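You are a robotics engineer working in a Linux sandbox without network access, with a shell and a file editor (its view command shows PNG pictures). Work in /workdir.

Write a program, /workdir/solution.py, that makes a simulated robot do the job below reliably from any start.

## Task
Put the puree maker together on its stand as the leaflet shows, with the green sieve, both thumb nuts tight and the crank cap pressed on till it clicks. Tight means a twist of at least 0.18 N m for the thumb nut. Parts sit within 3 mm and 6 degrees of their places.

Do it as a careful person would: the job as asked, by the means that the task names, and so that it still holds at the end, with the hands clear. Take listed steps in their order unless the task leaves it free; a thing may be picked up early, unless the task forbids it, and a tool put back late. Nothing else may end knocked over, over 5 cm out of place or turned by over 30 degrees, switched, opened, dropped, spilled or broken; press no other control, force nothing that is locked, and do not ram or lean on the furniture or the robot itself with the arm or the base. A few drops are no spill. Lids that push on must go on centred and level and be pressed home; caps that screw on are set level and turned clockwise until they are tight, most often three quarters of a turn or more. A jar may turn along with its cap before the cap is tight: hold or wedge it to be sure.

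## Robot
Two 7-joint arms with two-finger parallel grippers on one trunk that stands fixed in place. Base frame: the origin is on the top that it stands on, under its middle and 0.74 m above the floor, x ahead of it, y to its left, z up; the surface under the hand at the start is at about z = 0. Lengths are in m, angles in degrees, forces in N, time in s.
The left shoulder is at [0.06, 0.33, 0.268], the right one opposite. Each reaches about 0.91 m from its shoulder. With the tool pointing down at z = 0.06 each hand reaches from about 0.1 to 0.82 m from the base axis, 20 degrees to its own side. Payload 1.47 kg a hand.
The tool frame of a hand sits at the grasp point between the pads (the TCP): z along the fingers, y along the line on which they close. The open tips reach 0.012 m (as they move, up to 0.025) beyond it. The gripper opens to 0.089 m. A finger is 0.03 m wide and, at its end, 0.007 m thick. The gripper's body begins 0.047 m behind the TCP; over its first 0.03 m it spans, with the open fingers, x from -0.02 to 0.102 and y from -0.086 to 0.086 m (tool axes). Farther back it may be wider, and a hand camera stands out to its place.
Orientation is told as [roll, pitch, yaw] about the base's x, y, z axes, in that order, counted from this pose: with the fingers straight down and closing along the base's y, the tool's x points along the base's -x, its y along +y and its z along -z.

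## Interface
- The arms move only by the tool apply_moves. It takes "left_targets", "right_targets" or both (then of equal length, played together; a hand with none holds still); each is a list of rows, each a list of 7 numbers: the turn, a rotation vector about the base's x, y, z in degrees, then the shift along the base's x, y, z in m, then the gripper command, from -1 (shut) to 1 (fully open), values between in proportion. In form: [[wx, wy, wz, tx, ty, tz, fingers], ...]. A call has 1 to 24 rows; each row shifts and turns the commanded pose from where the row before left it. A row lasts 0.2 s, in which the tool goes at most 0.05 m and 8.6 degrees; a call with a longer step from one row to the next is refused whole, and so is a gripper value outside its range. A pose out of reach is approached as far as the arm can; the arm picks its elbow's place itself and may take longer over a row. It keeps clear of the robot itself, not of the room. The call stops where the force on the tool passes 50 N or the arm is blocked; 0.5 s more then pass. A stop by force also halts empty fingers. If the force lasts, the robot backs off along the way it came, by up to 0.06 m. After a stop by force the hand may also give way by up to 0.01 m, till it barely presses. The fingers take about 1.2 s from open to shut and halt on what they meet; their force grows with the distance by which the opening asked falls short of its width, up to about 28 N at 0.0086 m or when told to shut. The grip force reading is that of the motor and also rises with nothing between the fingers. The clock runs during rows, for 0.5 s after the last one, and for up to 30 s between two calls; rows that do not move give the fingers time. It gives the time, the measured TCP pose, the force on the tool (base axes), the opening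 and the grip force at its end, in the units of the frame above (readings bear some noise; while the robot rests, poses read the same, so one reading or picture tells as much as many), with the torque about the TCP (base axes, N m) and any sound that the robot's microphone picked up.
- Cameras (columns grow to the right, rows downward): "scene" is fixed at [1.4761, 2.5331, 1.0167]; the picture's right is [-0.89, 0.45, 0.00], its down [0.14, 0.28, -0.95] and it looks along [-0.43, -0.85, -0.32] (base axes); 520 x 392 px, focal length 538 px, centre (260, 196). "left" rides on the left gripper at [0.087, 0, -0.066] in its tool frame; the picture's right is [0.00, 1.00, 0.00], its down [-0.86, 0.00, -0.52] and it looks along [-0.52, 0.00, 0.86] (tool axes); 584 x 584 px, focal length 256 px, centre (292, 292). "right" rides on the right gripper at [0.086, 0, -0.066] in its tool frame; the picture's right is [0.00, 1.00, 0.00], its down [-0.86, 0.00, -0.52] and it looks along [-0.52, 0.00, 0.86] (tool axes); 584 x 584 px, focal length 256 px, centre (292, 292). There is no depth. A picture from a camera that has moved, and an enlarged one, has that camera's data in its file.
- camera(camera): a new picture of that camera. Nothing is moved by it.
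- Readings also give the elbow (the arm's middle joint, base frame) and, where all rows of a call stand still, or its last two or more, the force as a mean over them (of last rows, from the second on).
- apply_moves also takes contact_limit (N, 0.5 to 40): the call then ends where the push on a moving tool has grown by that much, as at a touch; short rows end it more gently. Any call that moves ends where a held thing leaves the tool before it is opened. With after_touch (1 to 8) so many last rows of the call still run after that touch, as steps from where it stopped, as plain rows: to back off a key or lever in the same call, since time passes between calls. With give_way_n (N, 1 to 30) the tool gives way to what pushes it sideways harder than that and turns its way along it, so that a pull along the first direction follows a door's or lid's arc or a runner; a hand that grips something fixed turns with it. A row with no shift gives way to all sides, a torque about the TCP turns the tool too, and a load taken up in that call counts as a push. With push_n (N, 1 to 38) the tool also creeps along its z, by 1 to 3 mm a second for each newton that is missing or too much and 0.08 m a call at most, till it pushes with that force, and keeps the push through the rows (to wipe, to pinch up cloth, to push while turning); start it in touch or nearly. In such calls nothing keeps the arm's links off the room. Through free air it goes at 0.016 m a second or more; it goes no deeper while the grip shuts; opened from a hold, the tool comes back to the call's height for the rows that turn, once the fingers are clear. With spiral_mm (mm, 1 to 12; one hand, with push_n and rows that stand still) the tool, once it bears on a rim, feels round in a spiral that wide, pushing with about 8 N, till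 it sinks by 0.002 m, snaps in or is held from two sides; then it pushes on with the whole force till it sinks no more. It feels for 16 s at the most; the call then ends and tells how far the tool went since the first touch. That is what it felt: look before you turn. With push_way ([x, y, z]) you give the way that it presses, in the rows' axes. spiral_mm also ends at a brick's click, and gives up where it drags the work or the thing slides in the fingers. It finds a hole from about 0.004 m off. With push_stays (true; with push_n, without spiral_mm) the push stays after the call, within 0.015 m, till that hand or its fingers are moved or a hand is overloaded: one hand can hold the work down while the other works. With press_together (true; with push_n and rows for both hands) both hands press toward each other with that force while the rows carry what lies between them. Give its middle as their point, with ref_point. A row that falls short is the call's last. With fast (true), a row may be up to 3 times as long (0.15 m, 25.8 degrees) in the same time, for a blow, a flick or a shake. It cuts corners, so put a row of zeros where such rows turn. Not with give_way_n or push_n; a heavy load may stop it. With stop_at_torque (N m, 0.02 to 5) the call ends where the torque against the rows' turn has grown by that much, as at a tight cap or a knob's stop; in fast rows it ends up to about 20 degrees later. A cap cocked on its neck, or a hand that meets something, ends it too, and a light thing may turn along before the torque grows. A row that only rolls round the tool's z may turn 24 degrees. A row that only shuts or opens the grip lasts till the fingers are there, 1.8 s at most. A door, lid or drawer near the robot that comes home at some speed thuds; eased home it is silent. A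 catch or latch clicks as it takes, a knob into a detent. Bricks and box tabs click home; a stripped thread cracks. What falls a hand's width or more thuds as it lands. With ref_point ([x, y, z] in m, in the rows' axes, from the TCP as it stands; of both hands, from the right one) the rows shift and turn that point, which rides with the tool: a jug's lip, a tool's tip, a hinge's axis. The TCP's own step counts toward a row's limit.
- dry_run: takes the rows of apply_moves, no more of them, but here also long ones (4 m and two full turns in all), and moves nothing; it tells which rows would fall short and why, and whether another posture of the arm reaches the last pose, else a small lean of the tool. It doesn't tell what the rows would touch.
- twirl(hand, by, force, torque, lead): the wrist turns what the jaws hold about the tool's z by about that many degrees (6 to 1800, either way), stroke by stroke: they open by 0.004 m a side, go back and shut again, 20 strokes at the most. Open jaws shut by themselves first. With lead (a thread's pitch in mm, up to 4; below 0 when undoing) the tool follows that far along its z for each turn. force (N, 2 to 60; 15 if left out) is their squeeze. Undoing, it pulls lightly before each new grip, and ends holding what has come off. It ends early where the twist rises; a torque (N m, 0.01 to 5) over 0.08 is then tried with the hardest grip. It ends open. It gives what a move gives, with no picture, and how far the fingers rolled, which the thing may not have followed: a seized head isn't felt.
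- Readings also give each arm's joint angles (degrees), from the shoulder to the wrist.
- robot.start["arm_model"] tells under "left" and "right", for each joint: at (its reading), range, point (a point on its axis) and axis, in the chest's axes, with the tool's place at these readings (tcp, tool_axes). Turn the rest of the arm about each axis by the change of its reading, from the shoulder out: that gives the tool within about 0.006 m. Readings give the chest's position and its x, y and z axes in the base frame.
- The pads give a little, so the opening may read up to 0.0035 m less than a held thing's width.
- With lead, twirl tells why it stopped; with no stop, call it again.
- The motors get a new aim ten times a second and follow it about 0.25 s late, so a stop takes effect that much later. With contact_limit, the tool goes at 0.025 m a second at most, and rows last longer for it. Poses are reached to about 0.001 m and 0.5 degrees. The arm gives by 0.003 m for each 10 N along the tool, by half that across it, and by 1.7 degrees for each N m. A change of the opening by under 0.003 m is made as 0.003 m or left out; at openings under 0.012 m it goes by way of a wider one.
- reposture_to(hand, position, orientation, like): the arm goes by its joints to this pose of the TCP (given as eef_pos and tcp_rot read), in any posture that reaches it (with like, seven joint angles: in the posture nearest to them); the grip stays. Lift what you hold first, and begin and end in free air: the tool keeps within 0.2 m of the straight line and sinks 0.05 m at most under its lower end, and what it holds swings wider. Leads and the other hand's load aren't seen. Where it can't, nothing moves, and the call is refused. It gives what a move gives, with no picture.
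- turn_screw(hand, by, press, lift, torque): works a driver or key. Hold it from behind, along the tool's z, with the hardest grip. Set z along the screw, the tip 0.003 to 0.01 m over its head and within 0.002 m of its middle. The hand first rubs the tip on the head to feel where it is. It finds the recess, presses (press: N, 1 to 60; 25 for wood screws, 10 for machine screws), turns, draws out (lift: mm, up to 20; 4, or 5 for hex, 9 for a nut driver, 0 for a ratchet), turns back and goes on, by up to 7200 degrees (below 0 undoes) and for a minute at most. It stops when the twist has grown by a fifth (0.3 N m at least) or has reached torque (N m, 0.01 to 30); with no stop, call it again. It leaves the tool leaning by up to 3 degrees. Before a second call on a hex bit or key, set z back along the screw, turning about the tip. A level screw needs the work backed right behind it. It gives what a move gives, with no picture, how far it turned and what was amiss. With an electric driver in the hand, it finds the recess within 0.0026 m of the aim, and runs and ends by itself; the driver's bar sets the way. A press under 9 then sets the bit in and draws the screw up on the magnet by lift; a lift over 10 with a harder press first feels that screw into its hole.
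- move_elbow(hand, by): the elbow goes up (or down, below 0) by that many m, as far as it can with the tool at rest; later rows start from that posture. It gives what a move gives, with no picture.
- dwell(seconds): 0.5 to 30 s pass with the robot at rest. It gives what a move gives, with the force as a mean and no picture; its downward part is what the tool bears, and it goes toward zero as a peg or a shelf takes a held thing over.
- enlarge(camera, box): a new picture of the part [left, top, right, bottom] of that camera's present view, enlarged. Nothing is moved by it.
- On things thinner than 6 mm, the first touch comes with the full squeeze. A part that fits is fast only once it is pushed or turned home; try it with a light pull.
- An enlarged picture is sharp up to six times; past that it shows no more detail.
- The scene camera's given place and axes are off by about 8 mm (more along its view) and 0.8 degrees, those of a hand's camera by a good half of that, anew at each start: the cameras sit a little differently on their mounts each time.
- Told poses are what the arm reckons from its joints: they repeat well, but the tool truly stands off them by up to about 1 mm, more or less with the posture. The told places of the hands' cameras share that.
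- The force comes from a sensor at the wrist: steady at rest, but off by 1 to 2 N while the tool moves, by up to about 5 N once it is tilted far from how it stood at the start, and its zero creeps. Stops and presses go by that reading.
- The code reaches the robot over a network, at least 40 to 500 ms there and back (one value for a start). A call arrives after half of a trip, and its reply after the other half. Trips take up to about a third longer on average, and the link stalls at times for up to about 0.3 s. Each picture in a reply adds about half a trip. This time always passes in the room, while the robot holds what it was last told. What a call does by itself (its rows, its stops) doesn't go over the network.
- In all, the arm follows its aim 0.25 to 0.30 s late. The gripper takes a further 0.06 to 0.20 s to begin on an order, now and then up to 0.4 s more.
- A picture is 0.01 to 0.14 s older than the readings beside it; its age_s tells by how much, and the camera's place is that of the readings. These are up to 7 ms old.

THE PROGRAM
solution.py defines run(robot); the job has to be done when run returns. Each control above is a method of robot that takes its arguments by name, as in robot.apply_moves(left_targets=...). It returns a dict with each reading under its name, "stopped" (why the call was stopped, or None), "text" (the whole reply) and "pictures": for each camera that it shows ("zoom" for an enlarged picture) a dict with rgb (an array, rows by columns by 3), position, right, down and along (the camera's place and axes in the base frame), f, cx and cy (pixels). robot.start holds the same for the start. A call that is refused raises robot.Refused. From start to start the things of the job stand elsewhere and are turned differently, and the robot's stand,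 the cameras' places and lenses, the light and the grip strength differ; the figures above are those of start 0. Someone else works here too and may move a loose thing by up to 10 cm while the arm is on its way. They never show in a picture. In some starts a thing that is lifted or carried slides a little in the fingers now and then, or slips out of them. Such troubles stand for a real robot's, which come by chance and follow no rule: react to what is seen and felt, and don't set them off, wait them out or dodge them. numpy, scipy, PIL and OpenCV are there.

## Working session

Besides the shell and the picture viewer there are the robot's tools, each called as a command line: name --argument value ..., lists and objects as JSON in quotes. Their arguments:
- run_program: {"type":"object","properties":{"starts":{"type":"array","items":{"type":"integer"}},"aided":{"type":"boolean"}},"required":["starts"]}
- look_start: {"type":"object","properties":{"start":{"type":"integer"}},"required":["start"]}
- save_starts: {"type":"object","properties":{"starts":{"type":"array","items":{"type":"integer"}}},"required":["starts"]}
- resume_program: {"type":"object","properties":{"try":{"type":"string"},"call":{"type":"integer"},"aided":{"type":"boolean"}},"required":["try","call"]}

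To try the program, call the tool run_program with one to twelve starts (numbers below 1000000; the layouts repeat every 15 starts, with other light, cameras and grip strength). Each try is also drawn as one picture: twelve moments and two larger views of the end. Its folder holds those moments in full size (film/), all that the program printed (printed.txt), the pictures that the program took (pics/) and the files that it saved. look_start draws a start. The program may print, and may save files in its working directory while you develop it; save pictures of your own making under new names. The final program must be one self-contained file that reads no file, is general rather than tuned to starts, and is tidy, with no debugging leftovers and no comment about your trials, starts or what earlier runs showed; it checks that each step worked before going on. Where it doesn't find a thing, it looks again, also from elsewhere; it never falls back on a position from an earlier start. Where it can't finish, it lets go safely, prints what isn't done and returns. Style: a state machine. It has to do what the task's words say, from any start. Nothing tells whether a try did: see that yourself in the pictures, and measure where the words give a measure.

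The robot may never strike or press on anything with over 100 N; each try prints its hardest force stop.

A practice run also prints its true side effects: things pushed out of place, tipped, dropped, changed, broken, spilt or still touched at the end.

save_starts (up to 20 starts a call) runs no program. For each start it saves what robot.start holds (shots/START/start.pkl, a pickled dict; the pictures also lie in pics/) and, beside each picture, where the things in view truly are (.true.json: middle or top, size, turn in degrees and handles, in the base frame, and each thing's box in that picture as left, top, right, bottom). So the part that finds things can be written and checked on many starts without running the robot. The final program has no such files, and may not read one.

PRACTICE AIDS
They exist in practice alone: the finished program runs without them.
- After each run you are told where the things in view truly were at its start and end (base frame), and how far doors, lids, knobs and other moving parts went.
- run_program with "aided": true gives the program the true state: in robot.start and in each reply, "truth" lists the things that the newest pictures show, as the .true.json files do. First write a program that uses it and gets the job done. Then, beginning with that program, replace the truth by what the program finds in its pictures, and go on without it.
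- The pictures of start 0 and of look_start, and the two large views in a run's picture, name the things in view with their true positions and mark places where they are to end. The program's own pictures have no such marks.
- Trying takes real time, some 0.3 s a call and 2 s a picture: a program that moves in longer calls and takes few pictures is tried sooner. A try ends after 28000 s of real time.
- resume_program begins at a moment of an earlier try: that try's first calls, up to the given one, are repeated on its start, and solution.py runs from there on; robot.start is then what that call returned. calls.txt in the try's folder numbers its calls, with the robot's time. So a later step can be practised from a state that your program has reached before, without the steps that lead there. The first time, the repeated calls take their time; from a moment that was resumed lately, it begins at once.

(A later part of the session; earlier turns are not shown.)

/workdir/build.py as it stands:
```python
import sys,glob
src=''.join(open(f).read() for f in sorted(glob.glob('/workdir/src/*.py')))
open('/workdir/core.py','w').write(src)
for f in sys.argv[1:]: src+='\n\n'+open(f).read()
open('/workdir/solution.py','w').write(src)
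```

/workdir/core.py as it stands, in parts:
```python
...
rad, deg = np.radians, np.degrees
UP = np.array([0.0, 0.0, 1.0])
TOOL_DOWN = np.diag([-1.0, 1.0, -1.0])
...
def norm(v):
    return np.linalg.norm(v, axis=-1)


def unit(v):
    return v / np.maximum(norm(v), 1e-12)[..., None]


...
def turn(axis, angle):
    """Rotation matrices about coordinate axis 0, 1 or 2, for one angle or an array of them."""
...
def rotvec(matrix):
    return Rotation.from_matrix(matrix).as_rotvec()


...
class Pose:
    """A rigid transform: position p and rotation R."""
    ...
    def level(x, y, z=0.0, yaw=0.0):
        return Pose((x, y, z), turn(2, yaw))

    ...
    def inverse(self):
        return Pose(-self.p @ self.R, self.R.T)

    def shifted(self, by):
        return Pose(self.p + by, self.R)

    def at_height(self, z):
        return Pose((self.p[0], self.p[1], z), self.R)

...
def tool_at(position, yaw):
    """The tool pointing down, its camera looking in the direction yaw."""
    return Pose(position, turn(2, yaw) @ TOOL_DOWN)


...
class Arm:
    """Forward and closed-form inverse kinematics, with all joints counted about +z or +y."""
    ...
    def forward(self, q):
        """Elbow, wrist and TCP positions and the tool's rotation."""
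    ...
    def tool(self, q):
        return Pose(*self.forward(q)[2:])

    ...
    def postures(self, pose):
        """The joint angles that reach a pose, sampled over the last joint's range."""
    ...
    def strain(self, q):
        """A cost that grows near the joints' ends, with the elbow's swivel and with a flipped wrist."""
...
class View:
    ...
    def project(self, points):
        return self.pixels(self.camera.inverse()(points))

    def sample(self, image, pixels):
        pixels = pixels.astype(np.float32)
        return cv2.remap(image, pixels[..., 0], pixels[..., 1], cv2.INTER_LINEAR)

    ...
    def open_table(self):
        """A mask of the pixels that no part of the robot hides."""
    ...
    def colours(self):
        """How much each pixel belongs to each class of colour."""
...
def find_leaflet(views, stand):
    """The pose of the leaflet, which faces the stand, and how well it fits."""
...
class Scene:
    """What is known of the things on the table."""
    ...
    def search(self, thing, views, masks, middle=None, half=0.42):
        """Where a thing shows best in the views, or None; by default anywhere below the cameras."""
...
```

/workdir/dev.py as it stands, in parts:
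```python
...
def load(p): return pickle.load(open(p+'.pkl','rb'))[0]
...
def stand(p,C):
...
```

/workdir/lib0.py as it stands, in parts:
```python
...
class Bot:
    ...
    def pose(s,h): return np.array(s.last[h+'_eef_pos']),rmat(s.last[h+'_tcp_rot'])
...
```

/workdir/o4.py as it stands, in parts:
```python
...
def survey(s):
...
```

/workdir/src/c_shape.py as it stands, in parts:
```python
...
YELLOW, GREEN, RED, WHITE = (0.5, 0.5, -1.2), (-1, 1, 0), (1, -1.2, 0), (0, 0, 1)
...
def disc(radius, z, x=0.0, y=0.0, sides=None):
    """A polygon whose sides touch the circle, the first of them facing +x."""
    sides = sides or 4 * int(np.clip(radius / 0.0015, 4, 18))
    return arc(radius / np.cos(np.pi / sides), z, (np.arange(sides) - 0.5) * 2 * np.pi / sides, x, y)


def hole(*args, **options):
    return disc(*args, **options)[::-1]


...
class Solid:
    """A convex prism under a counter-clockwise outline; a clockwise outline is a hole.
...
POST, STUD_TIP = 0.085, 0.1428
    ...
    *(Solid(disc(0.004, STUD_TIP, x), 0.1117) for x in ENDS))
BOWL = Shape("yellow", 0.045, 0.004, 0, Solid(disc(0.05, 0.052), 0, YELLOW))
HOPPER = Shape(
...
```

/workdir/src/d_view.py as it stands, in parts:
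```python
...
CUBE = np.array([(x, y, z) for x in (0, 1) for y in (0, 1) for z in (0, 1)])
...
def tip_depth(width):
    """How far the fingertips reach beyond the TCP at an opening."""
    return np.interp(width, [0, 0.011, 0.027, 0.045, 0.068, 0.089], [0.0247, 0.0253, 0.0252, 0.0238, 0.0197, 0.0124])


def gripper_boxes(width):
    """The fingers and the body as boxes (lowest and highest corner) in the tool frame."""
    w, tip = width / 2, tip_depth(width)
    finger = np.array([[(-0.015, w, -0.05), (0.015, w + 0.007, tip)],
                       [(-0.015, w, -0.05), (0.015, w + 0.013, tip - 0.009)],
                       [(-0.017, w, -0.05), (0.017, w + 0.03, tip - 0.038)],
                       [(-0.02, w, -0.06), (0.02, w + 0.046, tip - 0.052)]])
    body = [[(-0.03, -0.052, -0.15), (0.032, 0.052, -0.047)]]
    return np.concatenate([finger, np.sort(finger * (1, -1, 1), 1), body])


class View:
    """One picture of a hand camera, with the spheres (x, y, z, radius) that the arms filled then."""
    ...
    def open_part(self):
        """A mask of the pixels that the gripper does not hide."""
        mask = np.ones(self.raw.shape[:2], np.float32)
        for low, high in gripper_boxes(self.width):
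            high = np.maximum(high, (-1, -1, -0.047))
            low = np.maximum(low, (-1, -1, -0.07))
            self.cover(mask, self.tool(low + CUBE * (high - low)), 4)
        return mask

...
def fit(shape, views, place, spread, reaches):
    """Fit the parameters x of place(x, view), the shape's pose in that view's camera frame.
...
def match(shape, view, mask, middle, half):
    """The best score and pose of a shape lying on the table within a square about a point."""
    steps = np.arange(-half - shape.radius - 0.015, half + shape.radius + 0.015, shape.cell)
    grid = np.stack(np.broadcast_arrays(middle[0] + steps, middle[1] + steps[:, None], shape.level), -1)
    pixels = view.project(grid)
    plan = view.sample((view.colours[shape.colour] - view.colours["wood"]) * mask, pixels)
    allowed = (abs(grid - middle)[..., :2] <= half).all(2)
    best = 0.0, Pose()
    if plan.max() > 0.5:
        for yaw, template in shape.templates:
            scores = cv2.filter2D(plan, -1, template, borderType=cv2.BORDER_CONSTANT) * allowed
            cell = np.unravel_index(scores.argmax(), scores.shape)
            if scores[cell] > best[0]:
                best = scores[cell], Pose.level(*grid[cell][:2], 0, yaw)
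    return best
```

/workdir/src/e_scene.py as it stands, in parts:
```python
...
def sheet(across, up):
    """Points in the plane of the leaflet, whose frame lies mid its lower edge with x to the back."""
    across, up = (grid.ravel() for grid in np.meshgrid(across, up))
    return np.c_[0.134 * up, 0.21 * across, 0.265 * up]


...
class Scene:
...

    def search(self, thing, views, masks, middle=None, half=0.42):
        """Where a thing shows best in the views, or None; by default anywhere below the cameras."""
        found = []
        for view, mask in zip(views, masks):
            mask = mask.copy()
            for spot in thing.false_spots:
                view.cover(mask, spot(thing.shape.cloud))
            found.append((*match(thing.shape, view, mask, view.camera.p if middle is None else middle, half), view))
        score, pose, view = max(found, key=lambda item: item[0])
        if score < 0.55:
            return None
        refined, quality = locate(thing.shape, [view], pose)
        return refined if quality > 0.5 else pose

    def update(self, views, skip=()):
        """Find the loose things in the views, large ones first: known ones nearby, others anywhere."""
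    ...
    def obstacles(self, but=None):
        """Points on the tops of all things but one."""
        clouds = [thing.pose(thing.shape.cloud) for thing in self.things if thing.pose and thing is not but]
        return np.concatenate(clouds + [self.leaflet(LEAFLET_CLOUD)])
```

View /workdir/tmp/a.png

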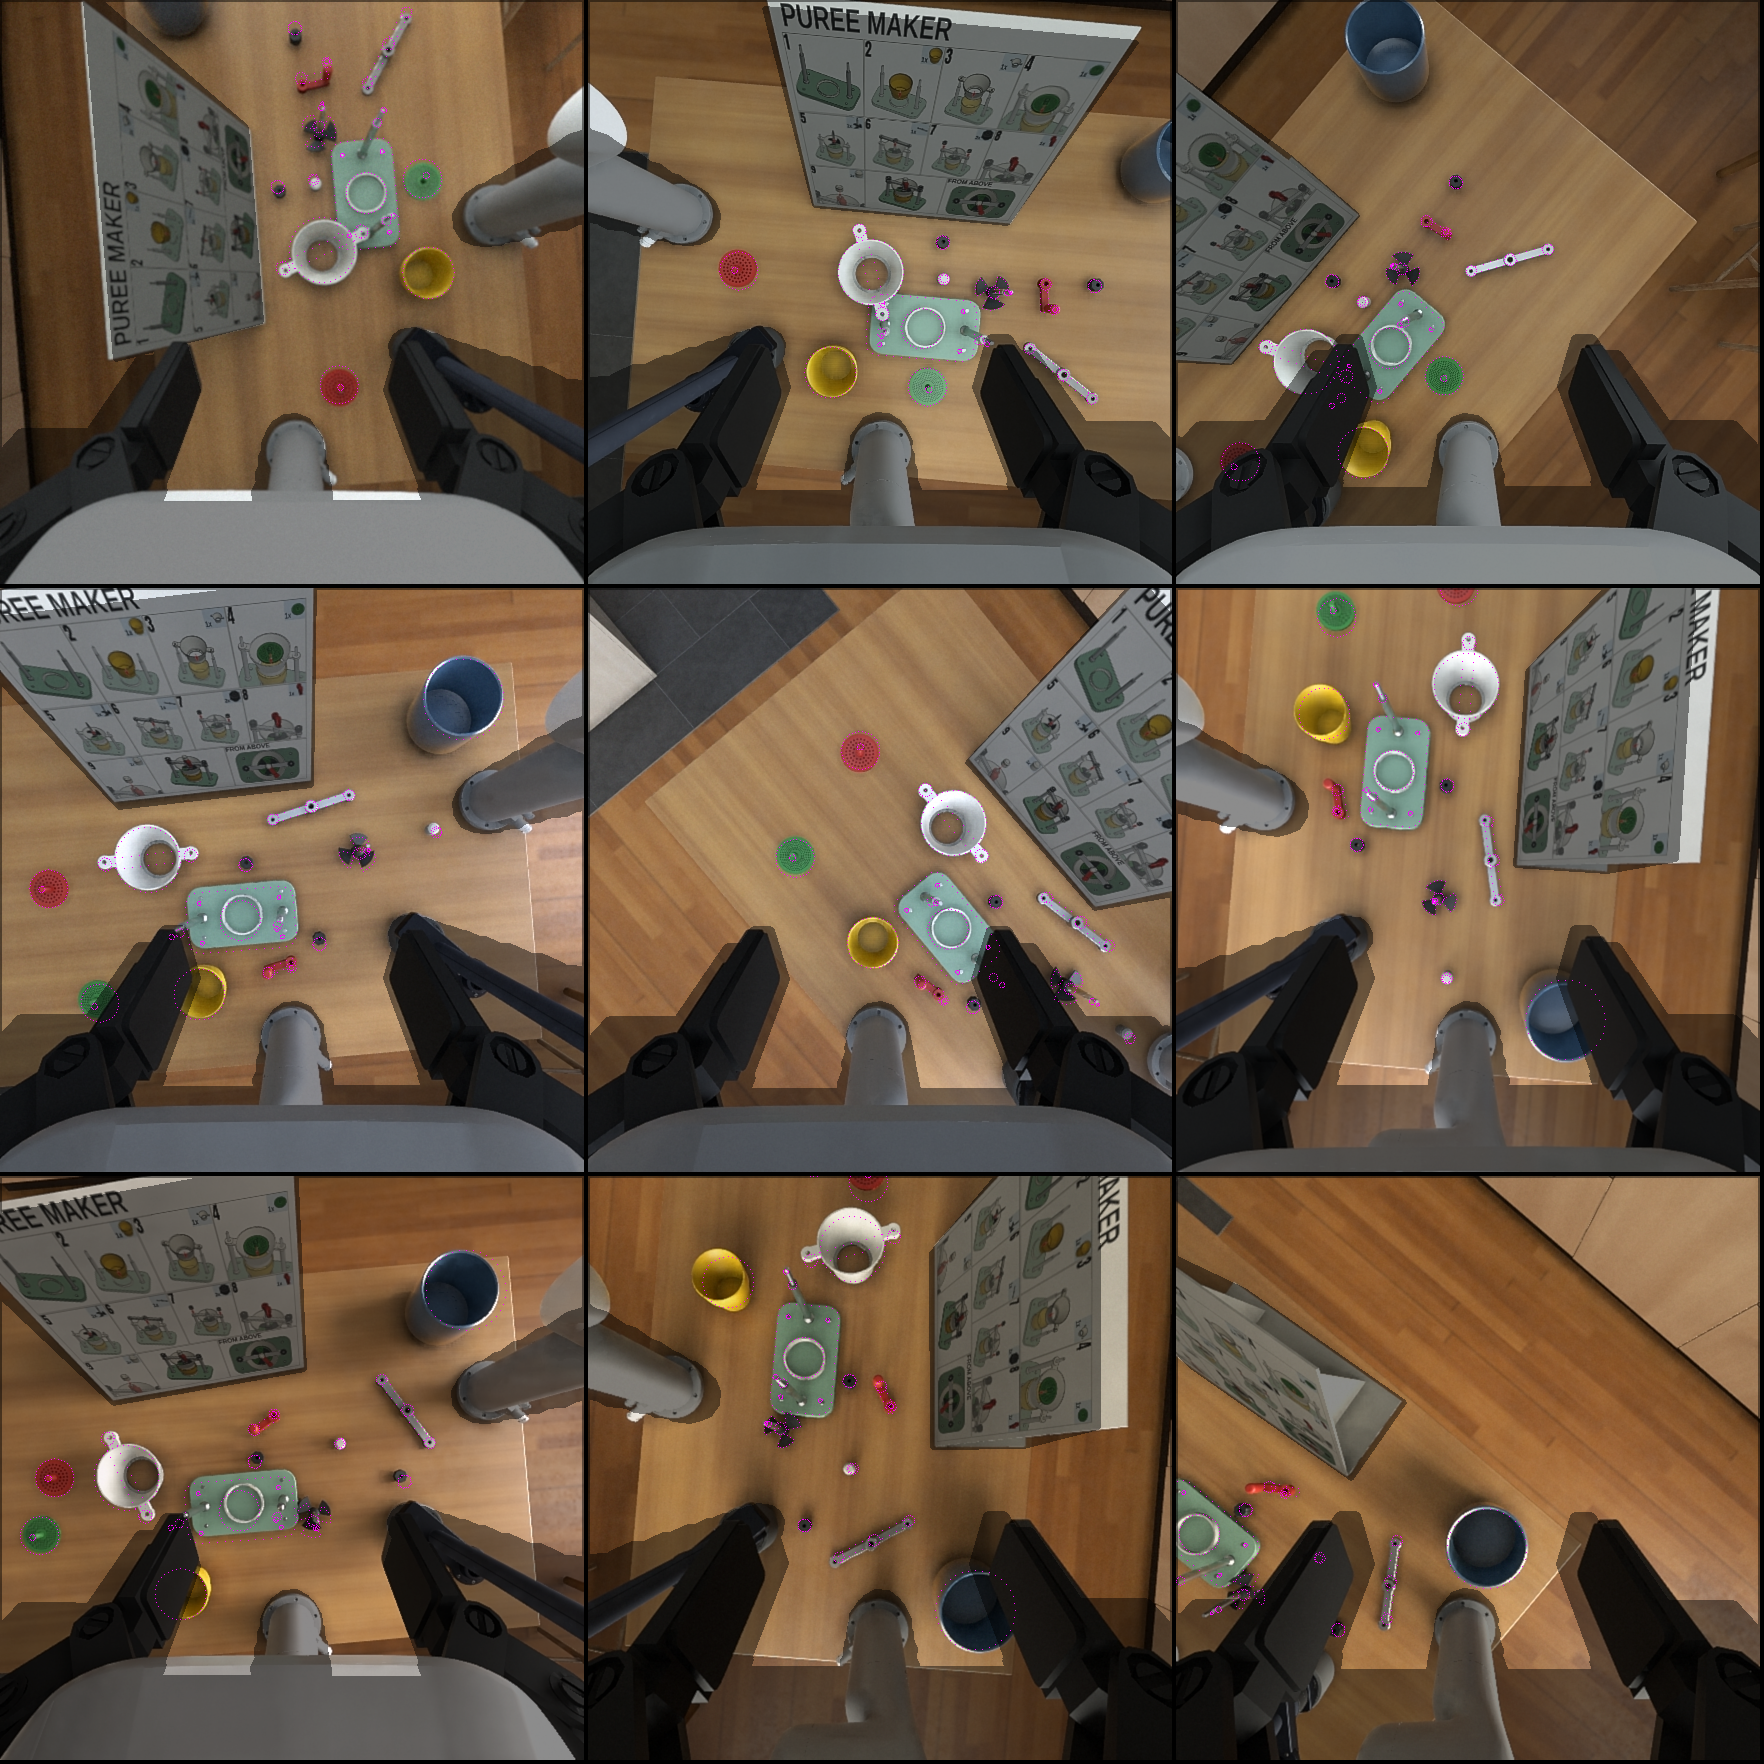

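```bash
cd /workdir && cat > o6.py <<'E'
from o4 import *
res={}
data=[]
for s in (1,9,10,3,5):
    vs=survey(s); sc=Scene(); sc.stand.pose=sc.search(sc.stand,vs,[v.open_table() for v in vs]); L,_=find_leaflet(vs,sc.stand.pose)
    data.append((vs,L,[(view.colours["light"] - view.colours["wood"]) * view.open_table() for view in vs]))
for z in np.arange(.25,.32,.01):
    row=[]
    for x in np.arange(.10,.19,.01):
        a=np.linspace(-.19,.19,9); t=0
        for vs,L,ms in data:
            for k,sg in((.97,1),(1.03,-1)):
                P=L(np.c_[0*a+x*k,a,0*a+z*k])[None]
                t+=sg*sum(v.sample(m,v.project(P)).mean() for v,m in zip(vs,ms))
        row.append(round(float(t),1))
    print(round(z,2),row)
st=pickle.load(open('shots/0/start.pkl','rb')); print(deg(ARMS['left'].low),deg(ARMS['left'].high))
E
python3 o6.py
```

```text
0.25 [1.0, 1.3, 0.8, 0.2, 1.4, 6.0, 11.9, 10.1, 9.8]
0.26 [1.7, 0.3, 1.7, 1.2, 6.5, 9.7, 9.9, 7.6, 1.1]
0.27 [0.7, 0.9, 1.9, 5.5, 9.7, 9.6, 6.5, 1.1, -1.1]
0.28 [1.4, 2.1, 4.3, 9.1, 10.2, 4.9, 1.7, -0.7, -0.6]
0.29 [1.8, 2.6, 8.6, 8.0, 4.3, 3.0, -0.1, -1.0, -1.4]
0.3 [2.5, 7.4, 7.0, 3.6, 2.4, -1.2, -0.4, -1.7, -2.2]
0.31 [6.2, 5.4, 3.1, 2.6, -1.3, -1.8, -1.2, -2.6, -0.8]
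0.32 [4.5, 3.9, 2.4, -0.2, -1.3, -1.7, -2.1, -0.7, -0.3]
[-175. -116. -175.   -3. -175.  -95. -175.] [175. 118. 175. 181. 175. 178. 175.]
```

```bash
cd /workdir && python3 - <<'E'
s=open('/workdir/src/e_scene.py').read()
s=s.replace("0.134 * up","0.155 * up").replace("half=0.42","half=0.6")
open('/workdir/src/e_scene.py','w').write(s)
s=open('/workdir/src/c_shape.py').read()
s=s.replace("Solid(disc(0.05, 0.052), 0, YELLOW))","Solid(disc(0.05, 0.052), 0, YELLOW), Solid(hole(0.034, 0.003)))")
open('/workdir/src/c_shape.py','w').write(s)
s=open('/workdir/src/d_view.py').read()
a=s.index("    allowed = (abs(grid")
s=s[:a]+'''    rows, columns = np.nonzero(plan > 0.5)
    best = 0.0, Pose()
    if len(rows):
        pad = len(shape.templates[0][1]) // 2
        part = np.s_[max(rows.min() - pad, 0):rows.max() + pad, max(columns.min() - pad, 0):columns.max() + pad]
        grid, plan = grid[part], plan[part]
        allowed = (abs(grid - middle)[..., :2] <= half).all(2)
        for yaw, template in shape.templates:
            scores = cv2.filter2D(plan, -1, template, borderType=cv2.BORDER_CONSTANT) * allowed
            cell = np.unravel_index(scores.argmax(), scores.shape)
            if scores[cell] > best[0]:
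                best = scores[cell], Pose.level(*grid[cell][:2], 0, yaw)
    return best
'''
s=s.replace('''        for low, high in gripper_boxes(self.width):
            high = np.maximum(high, (-1, -1, -0.047))
            low = np.maximum(low, (-1, -1, -0.07))
''','''        for low, high in gripper_boxes(self.width):
''')
s=s.replace("body = [[(-0.03, -0.052, -0.15), (0.032, 0.052, -0.047)]]","body = [[(-0.03, -0.052, -0.085), (0.03, 0.052, -0.047)]]")
open('/workdir/src/d_view.py','w').write(s)
E
cat > src/f_hand.py <<'E'


# ---------------------------------------------------------------- the hands

FULL_OPENING = 0.089
SIDES = {"left": 1, "right": -1}


class Hand:
    """One arm with its gripper and camera, and its latest readings."""

    def __init__(self, robot, side, team):
        self.robot, self.side, self.team = robot, side, team
        self.arm = Arm(robot.start["arm_model"][side], robot.start["chest position"])
        self.mount, self.gain, self.stand = Pose(), np.ones(3, np.float32), None
        self.read(robot.start)
        self.grip = min(1.0, 2 * self.width / FULL_OPENING - 1)

    def read(self, reply):
        side = self.side
        turned = Rotation.from_euler("xyz", reply[side + "_tcp_rot"], degrees=True)
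        self.pose = Pose(reply[side + "_eef_pos"], turned.as_matrix() @ TOOL_DOWN)
        self.q = rad(reply[side + "_joint angles"]) * self.arm.sign
        self.force, self.width = np.array(reply[side + "_contact_force"]), reply[side + "_width"]
        self.reply = reply

    def call(self, control, **arguments):
        """Run a control of the robot; True unless it was stopped."""
        self.read(getattr(self.robot, control)(**arguments))
        return not self.reply["stopped"]

    def rows(self, path, step):
        rows, here = [], self.pose
        for goal in path:
            shift, spin = goal.p - here.p, deg(rotvec(goal.R @ here.R.T))
            count = int(max(1, np.ceil(norm(shift) / step), np.ceil(norm(spin) / 8)))
            rows += [np.r_[spin / count, shift / count, self.grip].tolist()] * count
            here = goal
        return rows

    def play(self, rows, **options):
        return all(self.call("apply_moves", **{self.side + "_targets": rows[i:i + 24]}, **options)
                   for i in range(0, len(rows), 24))

    def move(self, *path, step=0.04, **options):
        return self.play(self.rows(path, step), **options)

    def stay(self, count=1, **options):
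        return self.play([[0, 0, 0, 0, 0, 0, self.grip]] * count, **options)

    def can_follow(self, *path):
        rows = [[*deg(rotvec(b.R @ a.R.T)).tolist(), *(b.p - a.p).tolist(), self.grip]
                for a, b in zip((self.pose, *path), path)]
        try:
            return "fall short" not in self.robot.dry_run(**{self.side + "_targets": rows})["text"]
        except self.robot.Refused:
            return False

    def near(self, goal, distance, angle):
        return norm(goal.p - self.pose.p) < distance and norm(rotvec(goal.R @ self.pose.R.T)) < rad(angle)

    def set_opening(self, width):
        self.grip = float(np.clip(2 * width / FULL_OPENING - 1, -1, 1))
        self.stay()

    def reposture(self, q):
        """Go by the joints to a posture; False if the robot refuses or is stopped."""
        goal = self.arm.tool(q)
        try:
            return self.call("reposture_to", hand=self.side, position=goal.p.tolist(),
                             orientation=Rotation.from_matrix(goal.R @ TOOL_DOWN).as_euler("xyz", True).tolist(),
                             like=deg(q * self.arm.sign).tolist())
        except self.robot.Refused:
            return False

    def look(self, points=None, margin=0.008):
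        """A view of the hand's camera, enlarged on the points if some are given."""
        limbs = np.concatenate([hand.arm.limbs(hand.q) for hand in self.team])
        if points is None:
            view = View(self.robot.camera(camera=self.side)["pictures"][self.side], self, limbs)
            self.lens = view.tool.inverse() @ view.told, view.f, view.centre, len(view.raw)
            return view
        camera, f, centre, size = self.lens
        local = (self.pose @ camera @ self.mount).inverse()(points)
        depth = np.maximum(local[:, 2:], 0.02)
        pixels, pad = centre + f * local[:, :2] / depth, f * margin / depth
        low, high = (pixels - pad).min(0).clip(0, size), (pixels + pad).max(0).clip(0, size)
        width = int(np.clip((high - low).max(), size / 6 + 1, size))
        left, top = np.clip((low + high - width) / 2, 0, size - width).astype(int).tolist()
        reply = self.robot.enlarge(camera=self.side, box=[left, top, left + width, top + width])
        return View(reply["pictures"]["zoom"], self, limbs)
E
cat > src/g_plan.py <<'E'


# ---------------------------------------------------------------- planning

ALOFT = 0.36
ROUND = tuple(range(0, 360, 15))
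BULK = np.array([[(0.03, -0.016, 0), (0.103, 0.016, -0.053)],
                 [(-0.056, -0.045, 0), (0.0, 0.045, -0.078)],
                 [(-0.05, -0.055, 0), (0.05, 0.055, -0.15)]])


def rim_grasps(radius, z, slope, ways):
    """Grasps on a sloping wall, the fingertips at that radius and height, each with its penalty."""
    wall = Pose((radius, 0, z), turn(1, rad(slope)))
    return [(Pose(R=turn(2, rad(way))) @ wall @ tool_at(tip_depth(0.005) * UP, rad(side)), 0.0)
            for way in ways for side in (90, -90)]


def pinch_grasps(width, z, yaws, x=0.0, leans=(0,), penalty=0.0):
    """Grasps from above with the fingertips at height z, leaning about the closing line if need be."""
    return [(Pose((x, 0, z + 0.015 * abs(np.sin(rad(lean)))), turn(2, rad(yaw)) @ turn(1, rad(lean)))
             @ tool_at(tip_depth(width) * UP, 0), penalty + abs(lean) / 8) for yaw in yaws for lean in leans]


@dataclass
class Step:
    """How one part is taken and where it belongs.

    x, z and yaws (degrees) give its place on the stand, entry the height above that place
    from which it can touch.  The fingers read about `width` on it and open to `opening`.
    """
    name: str
    x: float
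    z: float
    yaws: tuple
    entry: float
    width: float
    opening: float
    grasps: list


LEANS = (0, -15, 15)
STEPS = [
    Step("bowl", 0, 0.012, ROUND, 0.008, 0.005, 0.024, rim_grasps(0.0458, 0.034, 9, ROUND)),
    Step("hopper", 0, 0.0675, (0, 180), 0.032, 0.005, 0.024,
         rim_grasps(0.054, 0.0345, 29, (90, 270, 75, 105, 255, 285))),
    Step("green sieve", 0, 0.0705, ROUND, 0.014, 0.013, 0.03, pinch_grasps(0.013, 0.005, ROUND)),
    Step("paddle", 0, 0.0735, (0, 120, 240), 0.016, 0.011, 0.03, pinch_grasps(0.011, 0.036, ROUND, leans=LEANS)),
    Step("bridge bar", 0, 0.1175, (0, 180), 0.045, 0.015, 0.032,
         pinch_grasps(0.015, 0.0015, (0, 180), -0.031) + pinch_grasps(0.015, 0.0015, (0, 180), 0.031)),
    Step("first thumb nut", -POST, 0.1245, ROUND, 0.019, 0.027, 0.044, pinch_grasps(0.027, 0.004, np.arange(16) * 22.5)),
    Step("second thumb nut", POST, 0.1245, ROUND, 0.019, 0.027, 0.044, pinch_grasps(0.027, 0.004, np.arange(16) * 22.5)),
    Step("crank", 0, 0.1375, (-60,), 0.025, 0.024, 0.042, pinch_grasps(0.024, 0.002, (0, 180))),
    Step("crank cap", 0, 0.1495, ROUND, 0.013, 0.023, 0.04, pinch_grasps(0.023, 0.004, ROUND))]


def clearance(tool, width, points):
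    """The least distance from the hand, and all that lies behind it, to points it could touch."""
    boxes = np.concatenate([gripper_boxes(width), BULK])
    boxes[:, 0, 2] = -0.3
    lowest = tool(boxes[0, 1] * (CUBE * (2, 2, 0) - (1, 1, -1)))[:, 2].min()
    points = points[(points[:, 2] > lowest - 0.001) & (norm(points[:, :2] - tool.p[:2]) < 0.25)]
    local = tool.inverse()(points)[:, None]
    return norm(np.maximum(0, np.maximum(boxes[:, 0] - local, local - boxes[:, 1]))).min(initial=0.1)


def crowding(tool, width, points):
    """A cost for little room round the hand, infinite where it would not fit."""
    room = clearance(tool, width, points)
    return np.inf if room < 0.003 else 6 * max(0, 1 - room / 0.02) ** 2


def posture_for(hand, pose, like=None):
    """The best joint angles for a pose and their cost; near the given ones, if any."""
    arm = hand.arm
    q = arm.postures(pose)
    if not len(q):
        return None, np.inf
    elbow, wrist, tcp, frame = arm.forward(q)
    cost = arm.strain(q) + 30 * np.maximum(0, 0.33 - elbow[:, 2])
    limbs = np.stack([elbow, (elbow + 2 * wrist) / 3, (2 * elbow + wrist) / 3, wrist, tcp - 0.12 * frame[..., 2]], 1)
    for column, radius in (((0, 0), 0.1), (arm.shoulder[:2] * (1, -1), 0.14)):
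        cost += 10 * np.maximum(0, 1 - (norm(limbs[..., :2] - column).min(1) - radius) / 0.05) ** 2
    if like is not None:
        cost += (np.maximum(0, abs(q - like) - rad([15, 60, 15, 70, 30, 60, 20])) ** 2).sum(1) * 4
    return q[cost.argmin()], cost.min()


def aloft(hand, pose):
    """A pose high above the given one, drawn in or out to where the arm is at ease."""
    out = (pose.p - hand.arm.shoulder) * (1, 1, 0)
    return pose.shifted(unit(out) * min(0, 0.6 - norm(out))).at_height(ALOFT)


@dataclass
class Plan:
    hand: Hand
    grasp: Pose
    yaw: float
    pick: np.ndarray
    place: np.ndarray
    stage: np.ndarray
    cost: float


def make_plans(step, thing, scene, hands):
    """The ways to bring a part to its place, best first."""
    points, known, plans = scene.obstacles(but=thing), {}, []

    def rate(hand, tool, rise):
        key = (hand.side, *np.round(tool.p, 3), *np.round(tool.R, 2).ravel())
        if key not in known:
            known[key] = None, crowding(tool, step.opening, points)
            if known[key][1] < np.inf:
                q, cost = posture_for(hand, tool)
                above = posture_for(hand, tool.shifted(rise * UP), q)[1] if cost < np.inf else 0
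                known[key] = q, known[key][1] + cost + above / 2
        return known[key]

    for hand in hands:
        for grasp, penalty in step.grasps:
            pick, pick_cost = rate(hand, thing.pose @ grasp, 0.18)
            for yaw in rad(step.yaws) if pick_cost < np.inf else ():
                place, place_cost = rate(hand, hand.stand @ Pose.level(step.x, 0, step.z, yaw) @ grasp, 0.1)
                if place_cost < np.inf:
                    change = abs(place - pick)
                    cost = penalty + pick_cost + 1.5 * place_cost + 0.15 * change.sum() + 3 * (change[4] > 2)
                    plans.append(Plan(hand, grasp, yaw, pick, place, None, cost))
    for plan in sorted(plans, key=lambda plan: plan.cost):
        plan.stage, cost = posture_for(plan.hand, aloft(plan.hand, thing.pose @ plan.grasp), plan.pick)
        if cost < 20:
            yield plan
E
cat > o7.py <<'E'
from o4 import *
np.set_printoptions(precision=0)
for s in map(int,sys.argv[1:]):
    vs=survey(s); sc=Scene(); sc.stand.pose=sc.search(sc.stand,vs,[v.open_table() for v in vs]); sc.stand.fixed=True
    sc.leaflet,ls=find_leaflet(vs,sc.stand.pose); sc.update(vs)
    if sc.stand.pose.inverse()(sc.leaflet.p)[1]<0: sc.stand.pose=sc.stand.pose@Pose.level(0,0,0,np.pi)
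    hands=[vs[0].hand,vs[3].hand]
    for h in hands: h.arm=ARMS[h.side]; h.stand=sc.stand.pose
    print('--',s,[t.name for t in sc.things if t.pose is None],round(ls,1))
    for st in STEPS:
        th=sc[st.name]; t=time.time(); p=next(make_plans(st,th,sc,hands),None)
        if p is None: print(st.name,'NO PLAN'); continue
        goal=sc.stand.pose@Pose.level(st.x,0,st.z,p.yaw); pts=sc.obstacles(th)
        c1,c2=clearance(th.pose@p.grasp,st.opening,pts),clearance(goal@p.grasp,st.opening,pts)
        if p.cost>3 or min(c1,c2)<.012: print(f'{st.name:17s}{p.hand.side:6s}{p.cost:5.1f} clr {c1*1e3:3.0f} {c2*1e3:3.0f}',deg(p.pick),deg(p.place),f'{time.time()-t:.1f}s')
        th.pose=goal; th.fixed=True
E
python3 build.py; python3 o7.py 0 1 2 3 4 5 6 7 8 9 10 11
```

```text
-- 0 [] 5.1
green sieve      left    6.1 clr 100   4 [ 33.  11.  -6. 141.   2.  27. 115.] [-23. -26.  -4. 165.  -2.  41. 110.] 0.1s
paddle           left   11.1 clr  22   4 [ 23. -14. -39. 161. 163. -31.  35.] [-23. -31.  -3. 162.  -2.  49. 110.] 0.1s
first thumb nut  left    1.6 clr  11  18 [-45.   4.  -2. 152.   0.  24.  35.] [ -7. -25.  -5. 154.  -3.  51.  35.] 0.2s
second thumb nut right   4.9 clr   3  18 [  65.   25.   12.  121.   -9.   35. -100.] [ 58.  13.  11. 114.  -3.  53. -95.] 0.1s
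crank            left   14.4 clr  21  15 [-83. -12.  -4. 171.  -2.  21. -50.] [-23. -35.  -3. 159.  -2.  56. -10.] 0.0s
-- 1 [] 5.6
green sieve      left   11.4 clr   9   4 [-76.  48.   1.  80.  -1.  52.  45.] [-68.  27.   3. 103.  -1.  50. -20.] 0.1s
paddle           right   6.2 clr  33   4 [  2.   6.  12. 141.  -3.  33.  55.] [ 29. -33.   2. 163.   2.  50.  75.] 0.3s
crank cap NO PLAN
-- 2 [] 4.3
green sieve      left    6.4 clr 100   4 [ 30.  16.  -7. 135.   4.  30. 140.] [-30. -25.   2. 164.   1.  41. 105.] 0.1s
paddle           right   6.2 clr  39   4 [ 52.   6.   8. 141.  -2.  33.  90.] [63. 26.  2. 98. -1. 56. 20.] 0.3s
bridge bar       left    6.8 clr 100  17 [-121.    1.   41.  157.   -1.   22.  -35.] [-26. -29.   4. 159.   2.  51. -70.] 0.0s
-- 3 [] 5.0
green sieve      left   11.9 clr 100   4 [  83.  -13.    5.  171.    3.   22. -110.] [  16.  -15.  -44.  152.  164.  -40. -105.] 0.1s
paddle           right   6.3 clr  51   4 [63. 51. -6. 69.  5. 60. 10.] [ 68.  24.   6. 101.  -3.  55. -15.] 0.3s
bridge bar       left    3.5 clr  24  17 [ -39.  -10.  -39.  167.  162.  -22. -100.] [ 14. -24. -32. 152. 164. -50. -95.] 0.0s
first thumb nut  right   5.4 clr  21  18 [ 59.  36.   0. 101.  -0.  43.  85.] [71. 40.  6. 73. -4. 67. 85.] 0.2s
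second thumb nut NO PLAN
-- 4 [] 5.5
green sieve      left   11.1 clr  60   4 [-38.  36. -50. 120.  41.  43. -25.] [-64.  28.  -1. 101.   1.  51. -20.] 0.1s
paddle           right   6.7 clr  19   4 [-54.  -2.  57. 150.   3.  31.  70.] [ 29. -31.   1. 162.   1.  49.  75.] 0.2s
first thumb nut  right   5.2 clr  33  18 [  54.  -13.  -29.  169.  164.  -22. -120.] [  47.  -36.    1.  161.    1.   54. -125.] 0.2s
-- 5 [] 5.3
green sieve      left    6.3 clr 100   4 [ 26.  22.  -4. 125.   3.  33. 110.] [-30. -23.   1. 163.   0.  40. 105.] 0.1s
paddle           left    6.1 clr  28   4 [-37.  -3. -21. 152.  -2.  31.  85.] [-30. -29.   1. 160.   0.  48. 105.] 0.3s
first thumb nut NO PLAN
second thumb nut left    3.1 clr   8  18 [  2. -14.  -4. 172.  -3.  22. -95.] [-43. -34.  -3. 160.  -2.  54. -90.] 0.1s
crank            right   5.9 clr  55  15 [ 39.  35.  48. 120. -40.  42.  10.] [60. 24.  5. 96. -2. 60. 80.] 0.0s
crank cap NO PLAN
-- 6 [] 5.1
green sieve      right  14.4 clr 100   4 [-153.  -27.  -85.  160.  127.  -35. -100.] [  29.  -24.    3.  164.    2.   41. -105.] 0.1s
paddle           left    6.1 clr  79   4 [-45.  47.  -4.  75.   4.  57. -60.] [-64.  24.  -1. 101.   0.  55. -20.] 0.3s
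second thumb nut NO PLAN
-- 7 [] 4.9
green sieve      left   15.6 clr  98   4 [-75.  -9.  -8. 167.  -3.  22. -20.] [-67.  27.   2. 102.  -1.  51. -20.] 0.1s
paddle           right   8.7 clr  56   4 [-25. -29.  -0. 172.  -0.  52.   0.] [ 32. -27. -13. 158.  10.  55.  60.] 0.2s
first thumb nut NO PLAN
crank cap NO PLAN
-- 8 [] 4.8
bowl             left    3.4 clr  79  25 [-52. -79. -73. 172. -65.  87. -45.] [ -50.  -13.   -3.  159.   -9.   42. -120.] 0.3s
green sieve      left   11.5 clr  93   4 [  10.   -8.   49.  163. -165.  -23.  105.] [-59. -33.  -4. 170.  -3.  44.  30.] 0.1s
paddle           left    6.2 clr  26   4 [-50.   7. -14. 140.   3.  33.   0.] [-59. -39.  -4. 166.  -3.  52.  30.] 0.4s
bridge bar       right   4.5 clr 100  17 [146. -11. -31. 169. 165. -22. 125.] [ 48.  28.  35.  99. 162. -59.   0.] 0.0s
-- 9 [] 4.9
green sieve      left    6.1 clr 100   4 [ 30.  13.  -0. 138.   0.  28. 105.] [-25. -26.  -2. 165.  -1.  41. 110.] 0.1s
paddle           left    6.2 clr 100   4 [-54.   7. -15. 140.   3.  33. 140.] [-25. -32.  -2. 162.  -1.  50. 110.] 0.4s
first thumb nut NO PLAN
crank NO PLAN
crank cap        right   5.6 clr  64  17 [  21.  -10.   39.  166. -164.  -23. -105.] [  67.   26.   -3.   91.    1.   63. -100.] 0.3s
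-- 10 [] 4.8
green sieve      left    6.2 clr  97   4 [ 22.  35.  -1. 102.   1.  43. -70.] [-25. -27.  -1. 166.  -1.  42. -70.] 0.1s
paddle           left    9.0 clr  45   4 [-82. -27.  11. 172.  31.  41.  55.] [-23. -37. -16. 166.   7.  48.  95.] 0.3s
first thumb nut NO PLAN
second thumb nut right  15.7 clr  86  18 [ 81. -11.   6. 169.   3.  22. -30.] [ 67.  13.   2. 113.  -1.  54. -35.] 0.3s
-- 11 [] 4.7
green sieve      left    6.1 clr  21   4 [ 20.  -7.  -8. 164.  -2.  22. 105.] [-31. -28.   4. 166.   3.  42. 105.] 0.1s
paddle           right   6.2 clr  56   4 [ 49.  11.   3. 134.  -1.  35.  80.] [68. 27. -2. 97.  1. 57. 20.] 0.4s
bridge bar       right   4.8 clr  58  17 [ 17.  68.  81. 125. -76.  70. -20.] [ 73.  21.  -7. 104.   3.  55.  20.] 0.0s
second thumb nut left    5.1 clr  23  18 [ -57.  -12.   32.  168. -164.  -22.   15.] [-48. -39.   2. 163.   1.  56.  20.] 0.3s
crank cap        right   3.2 clr 100  17 [ 80. -14.  -1. 172.  -1.  22. -70.] [ 68.  24.  -3.  93.   1.  63. -70.] 0.2s
```

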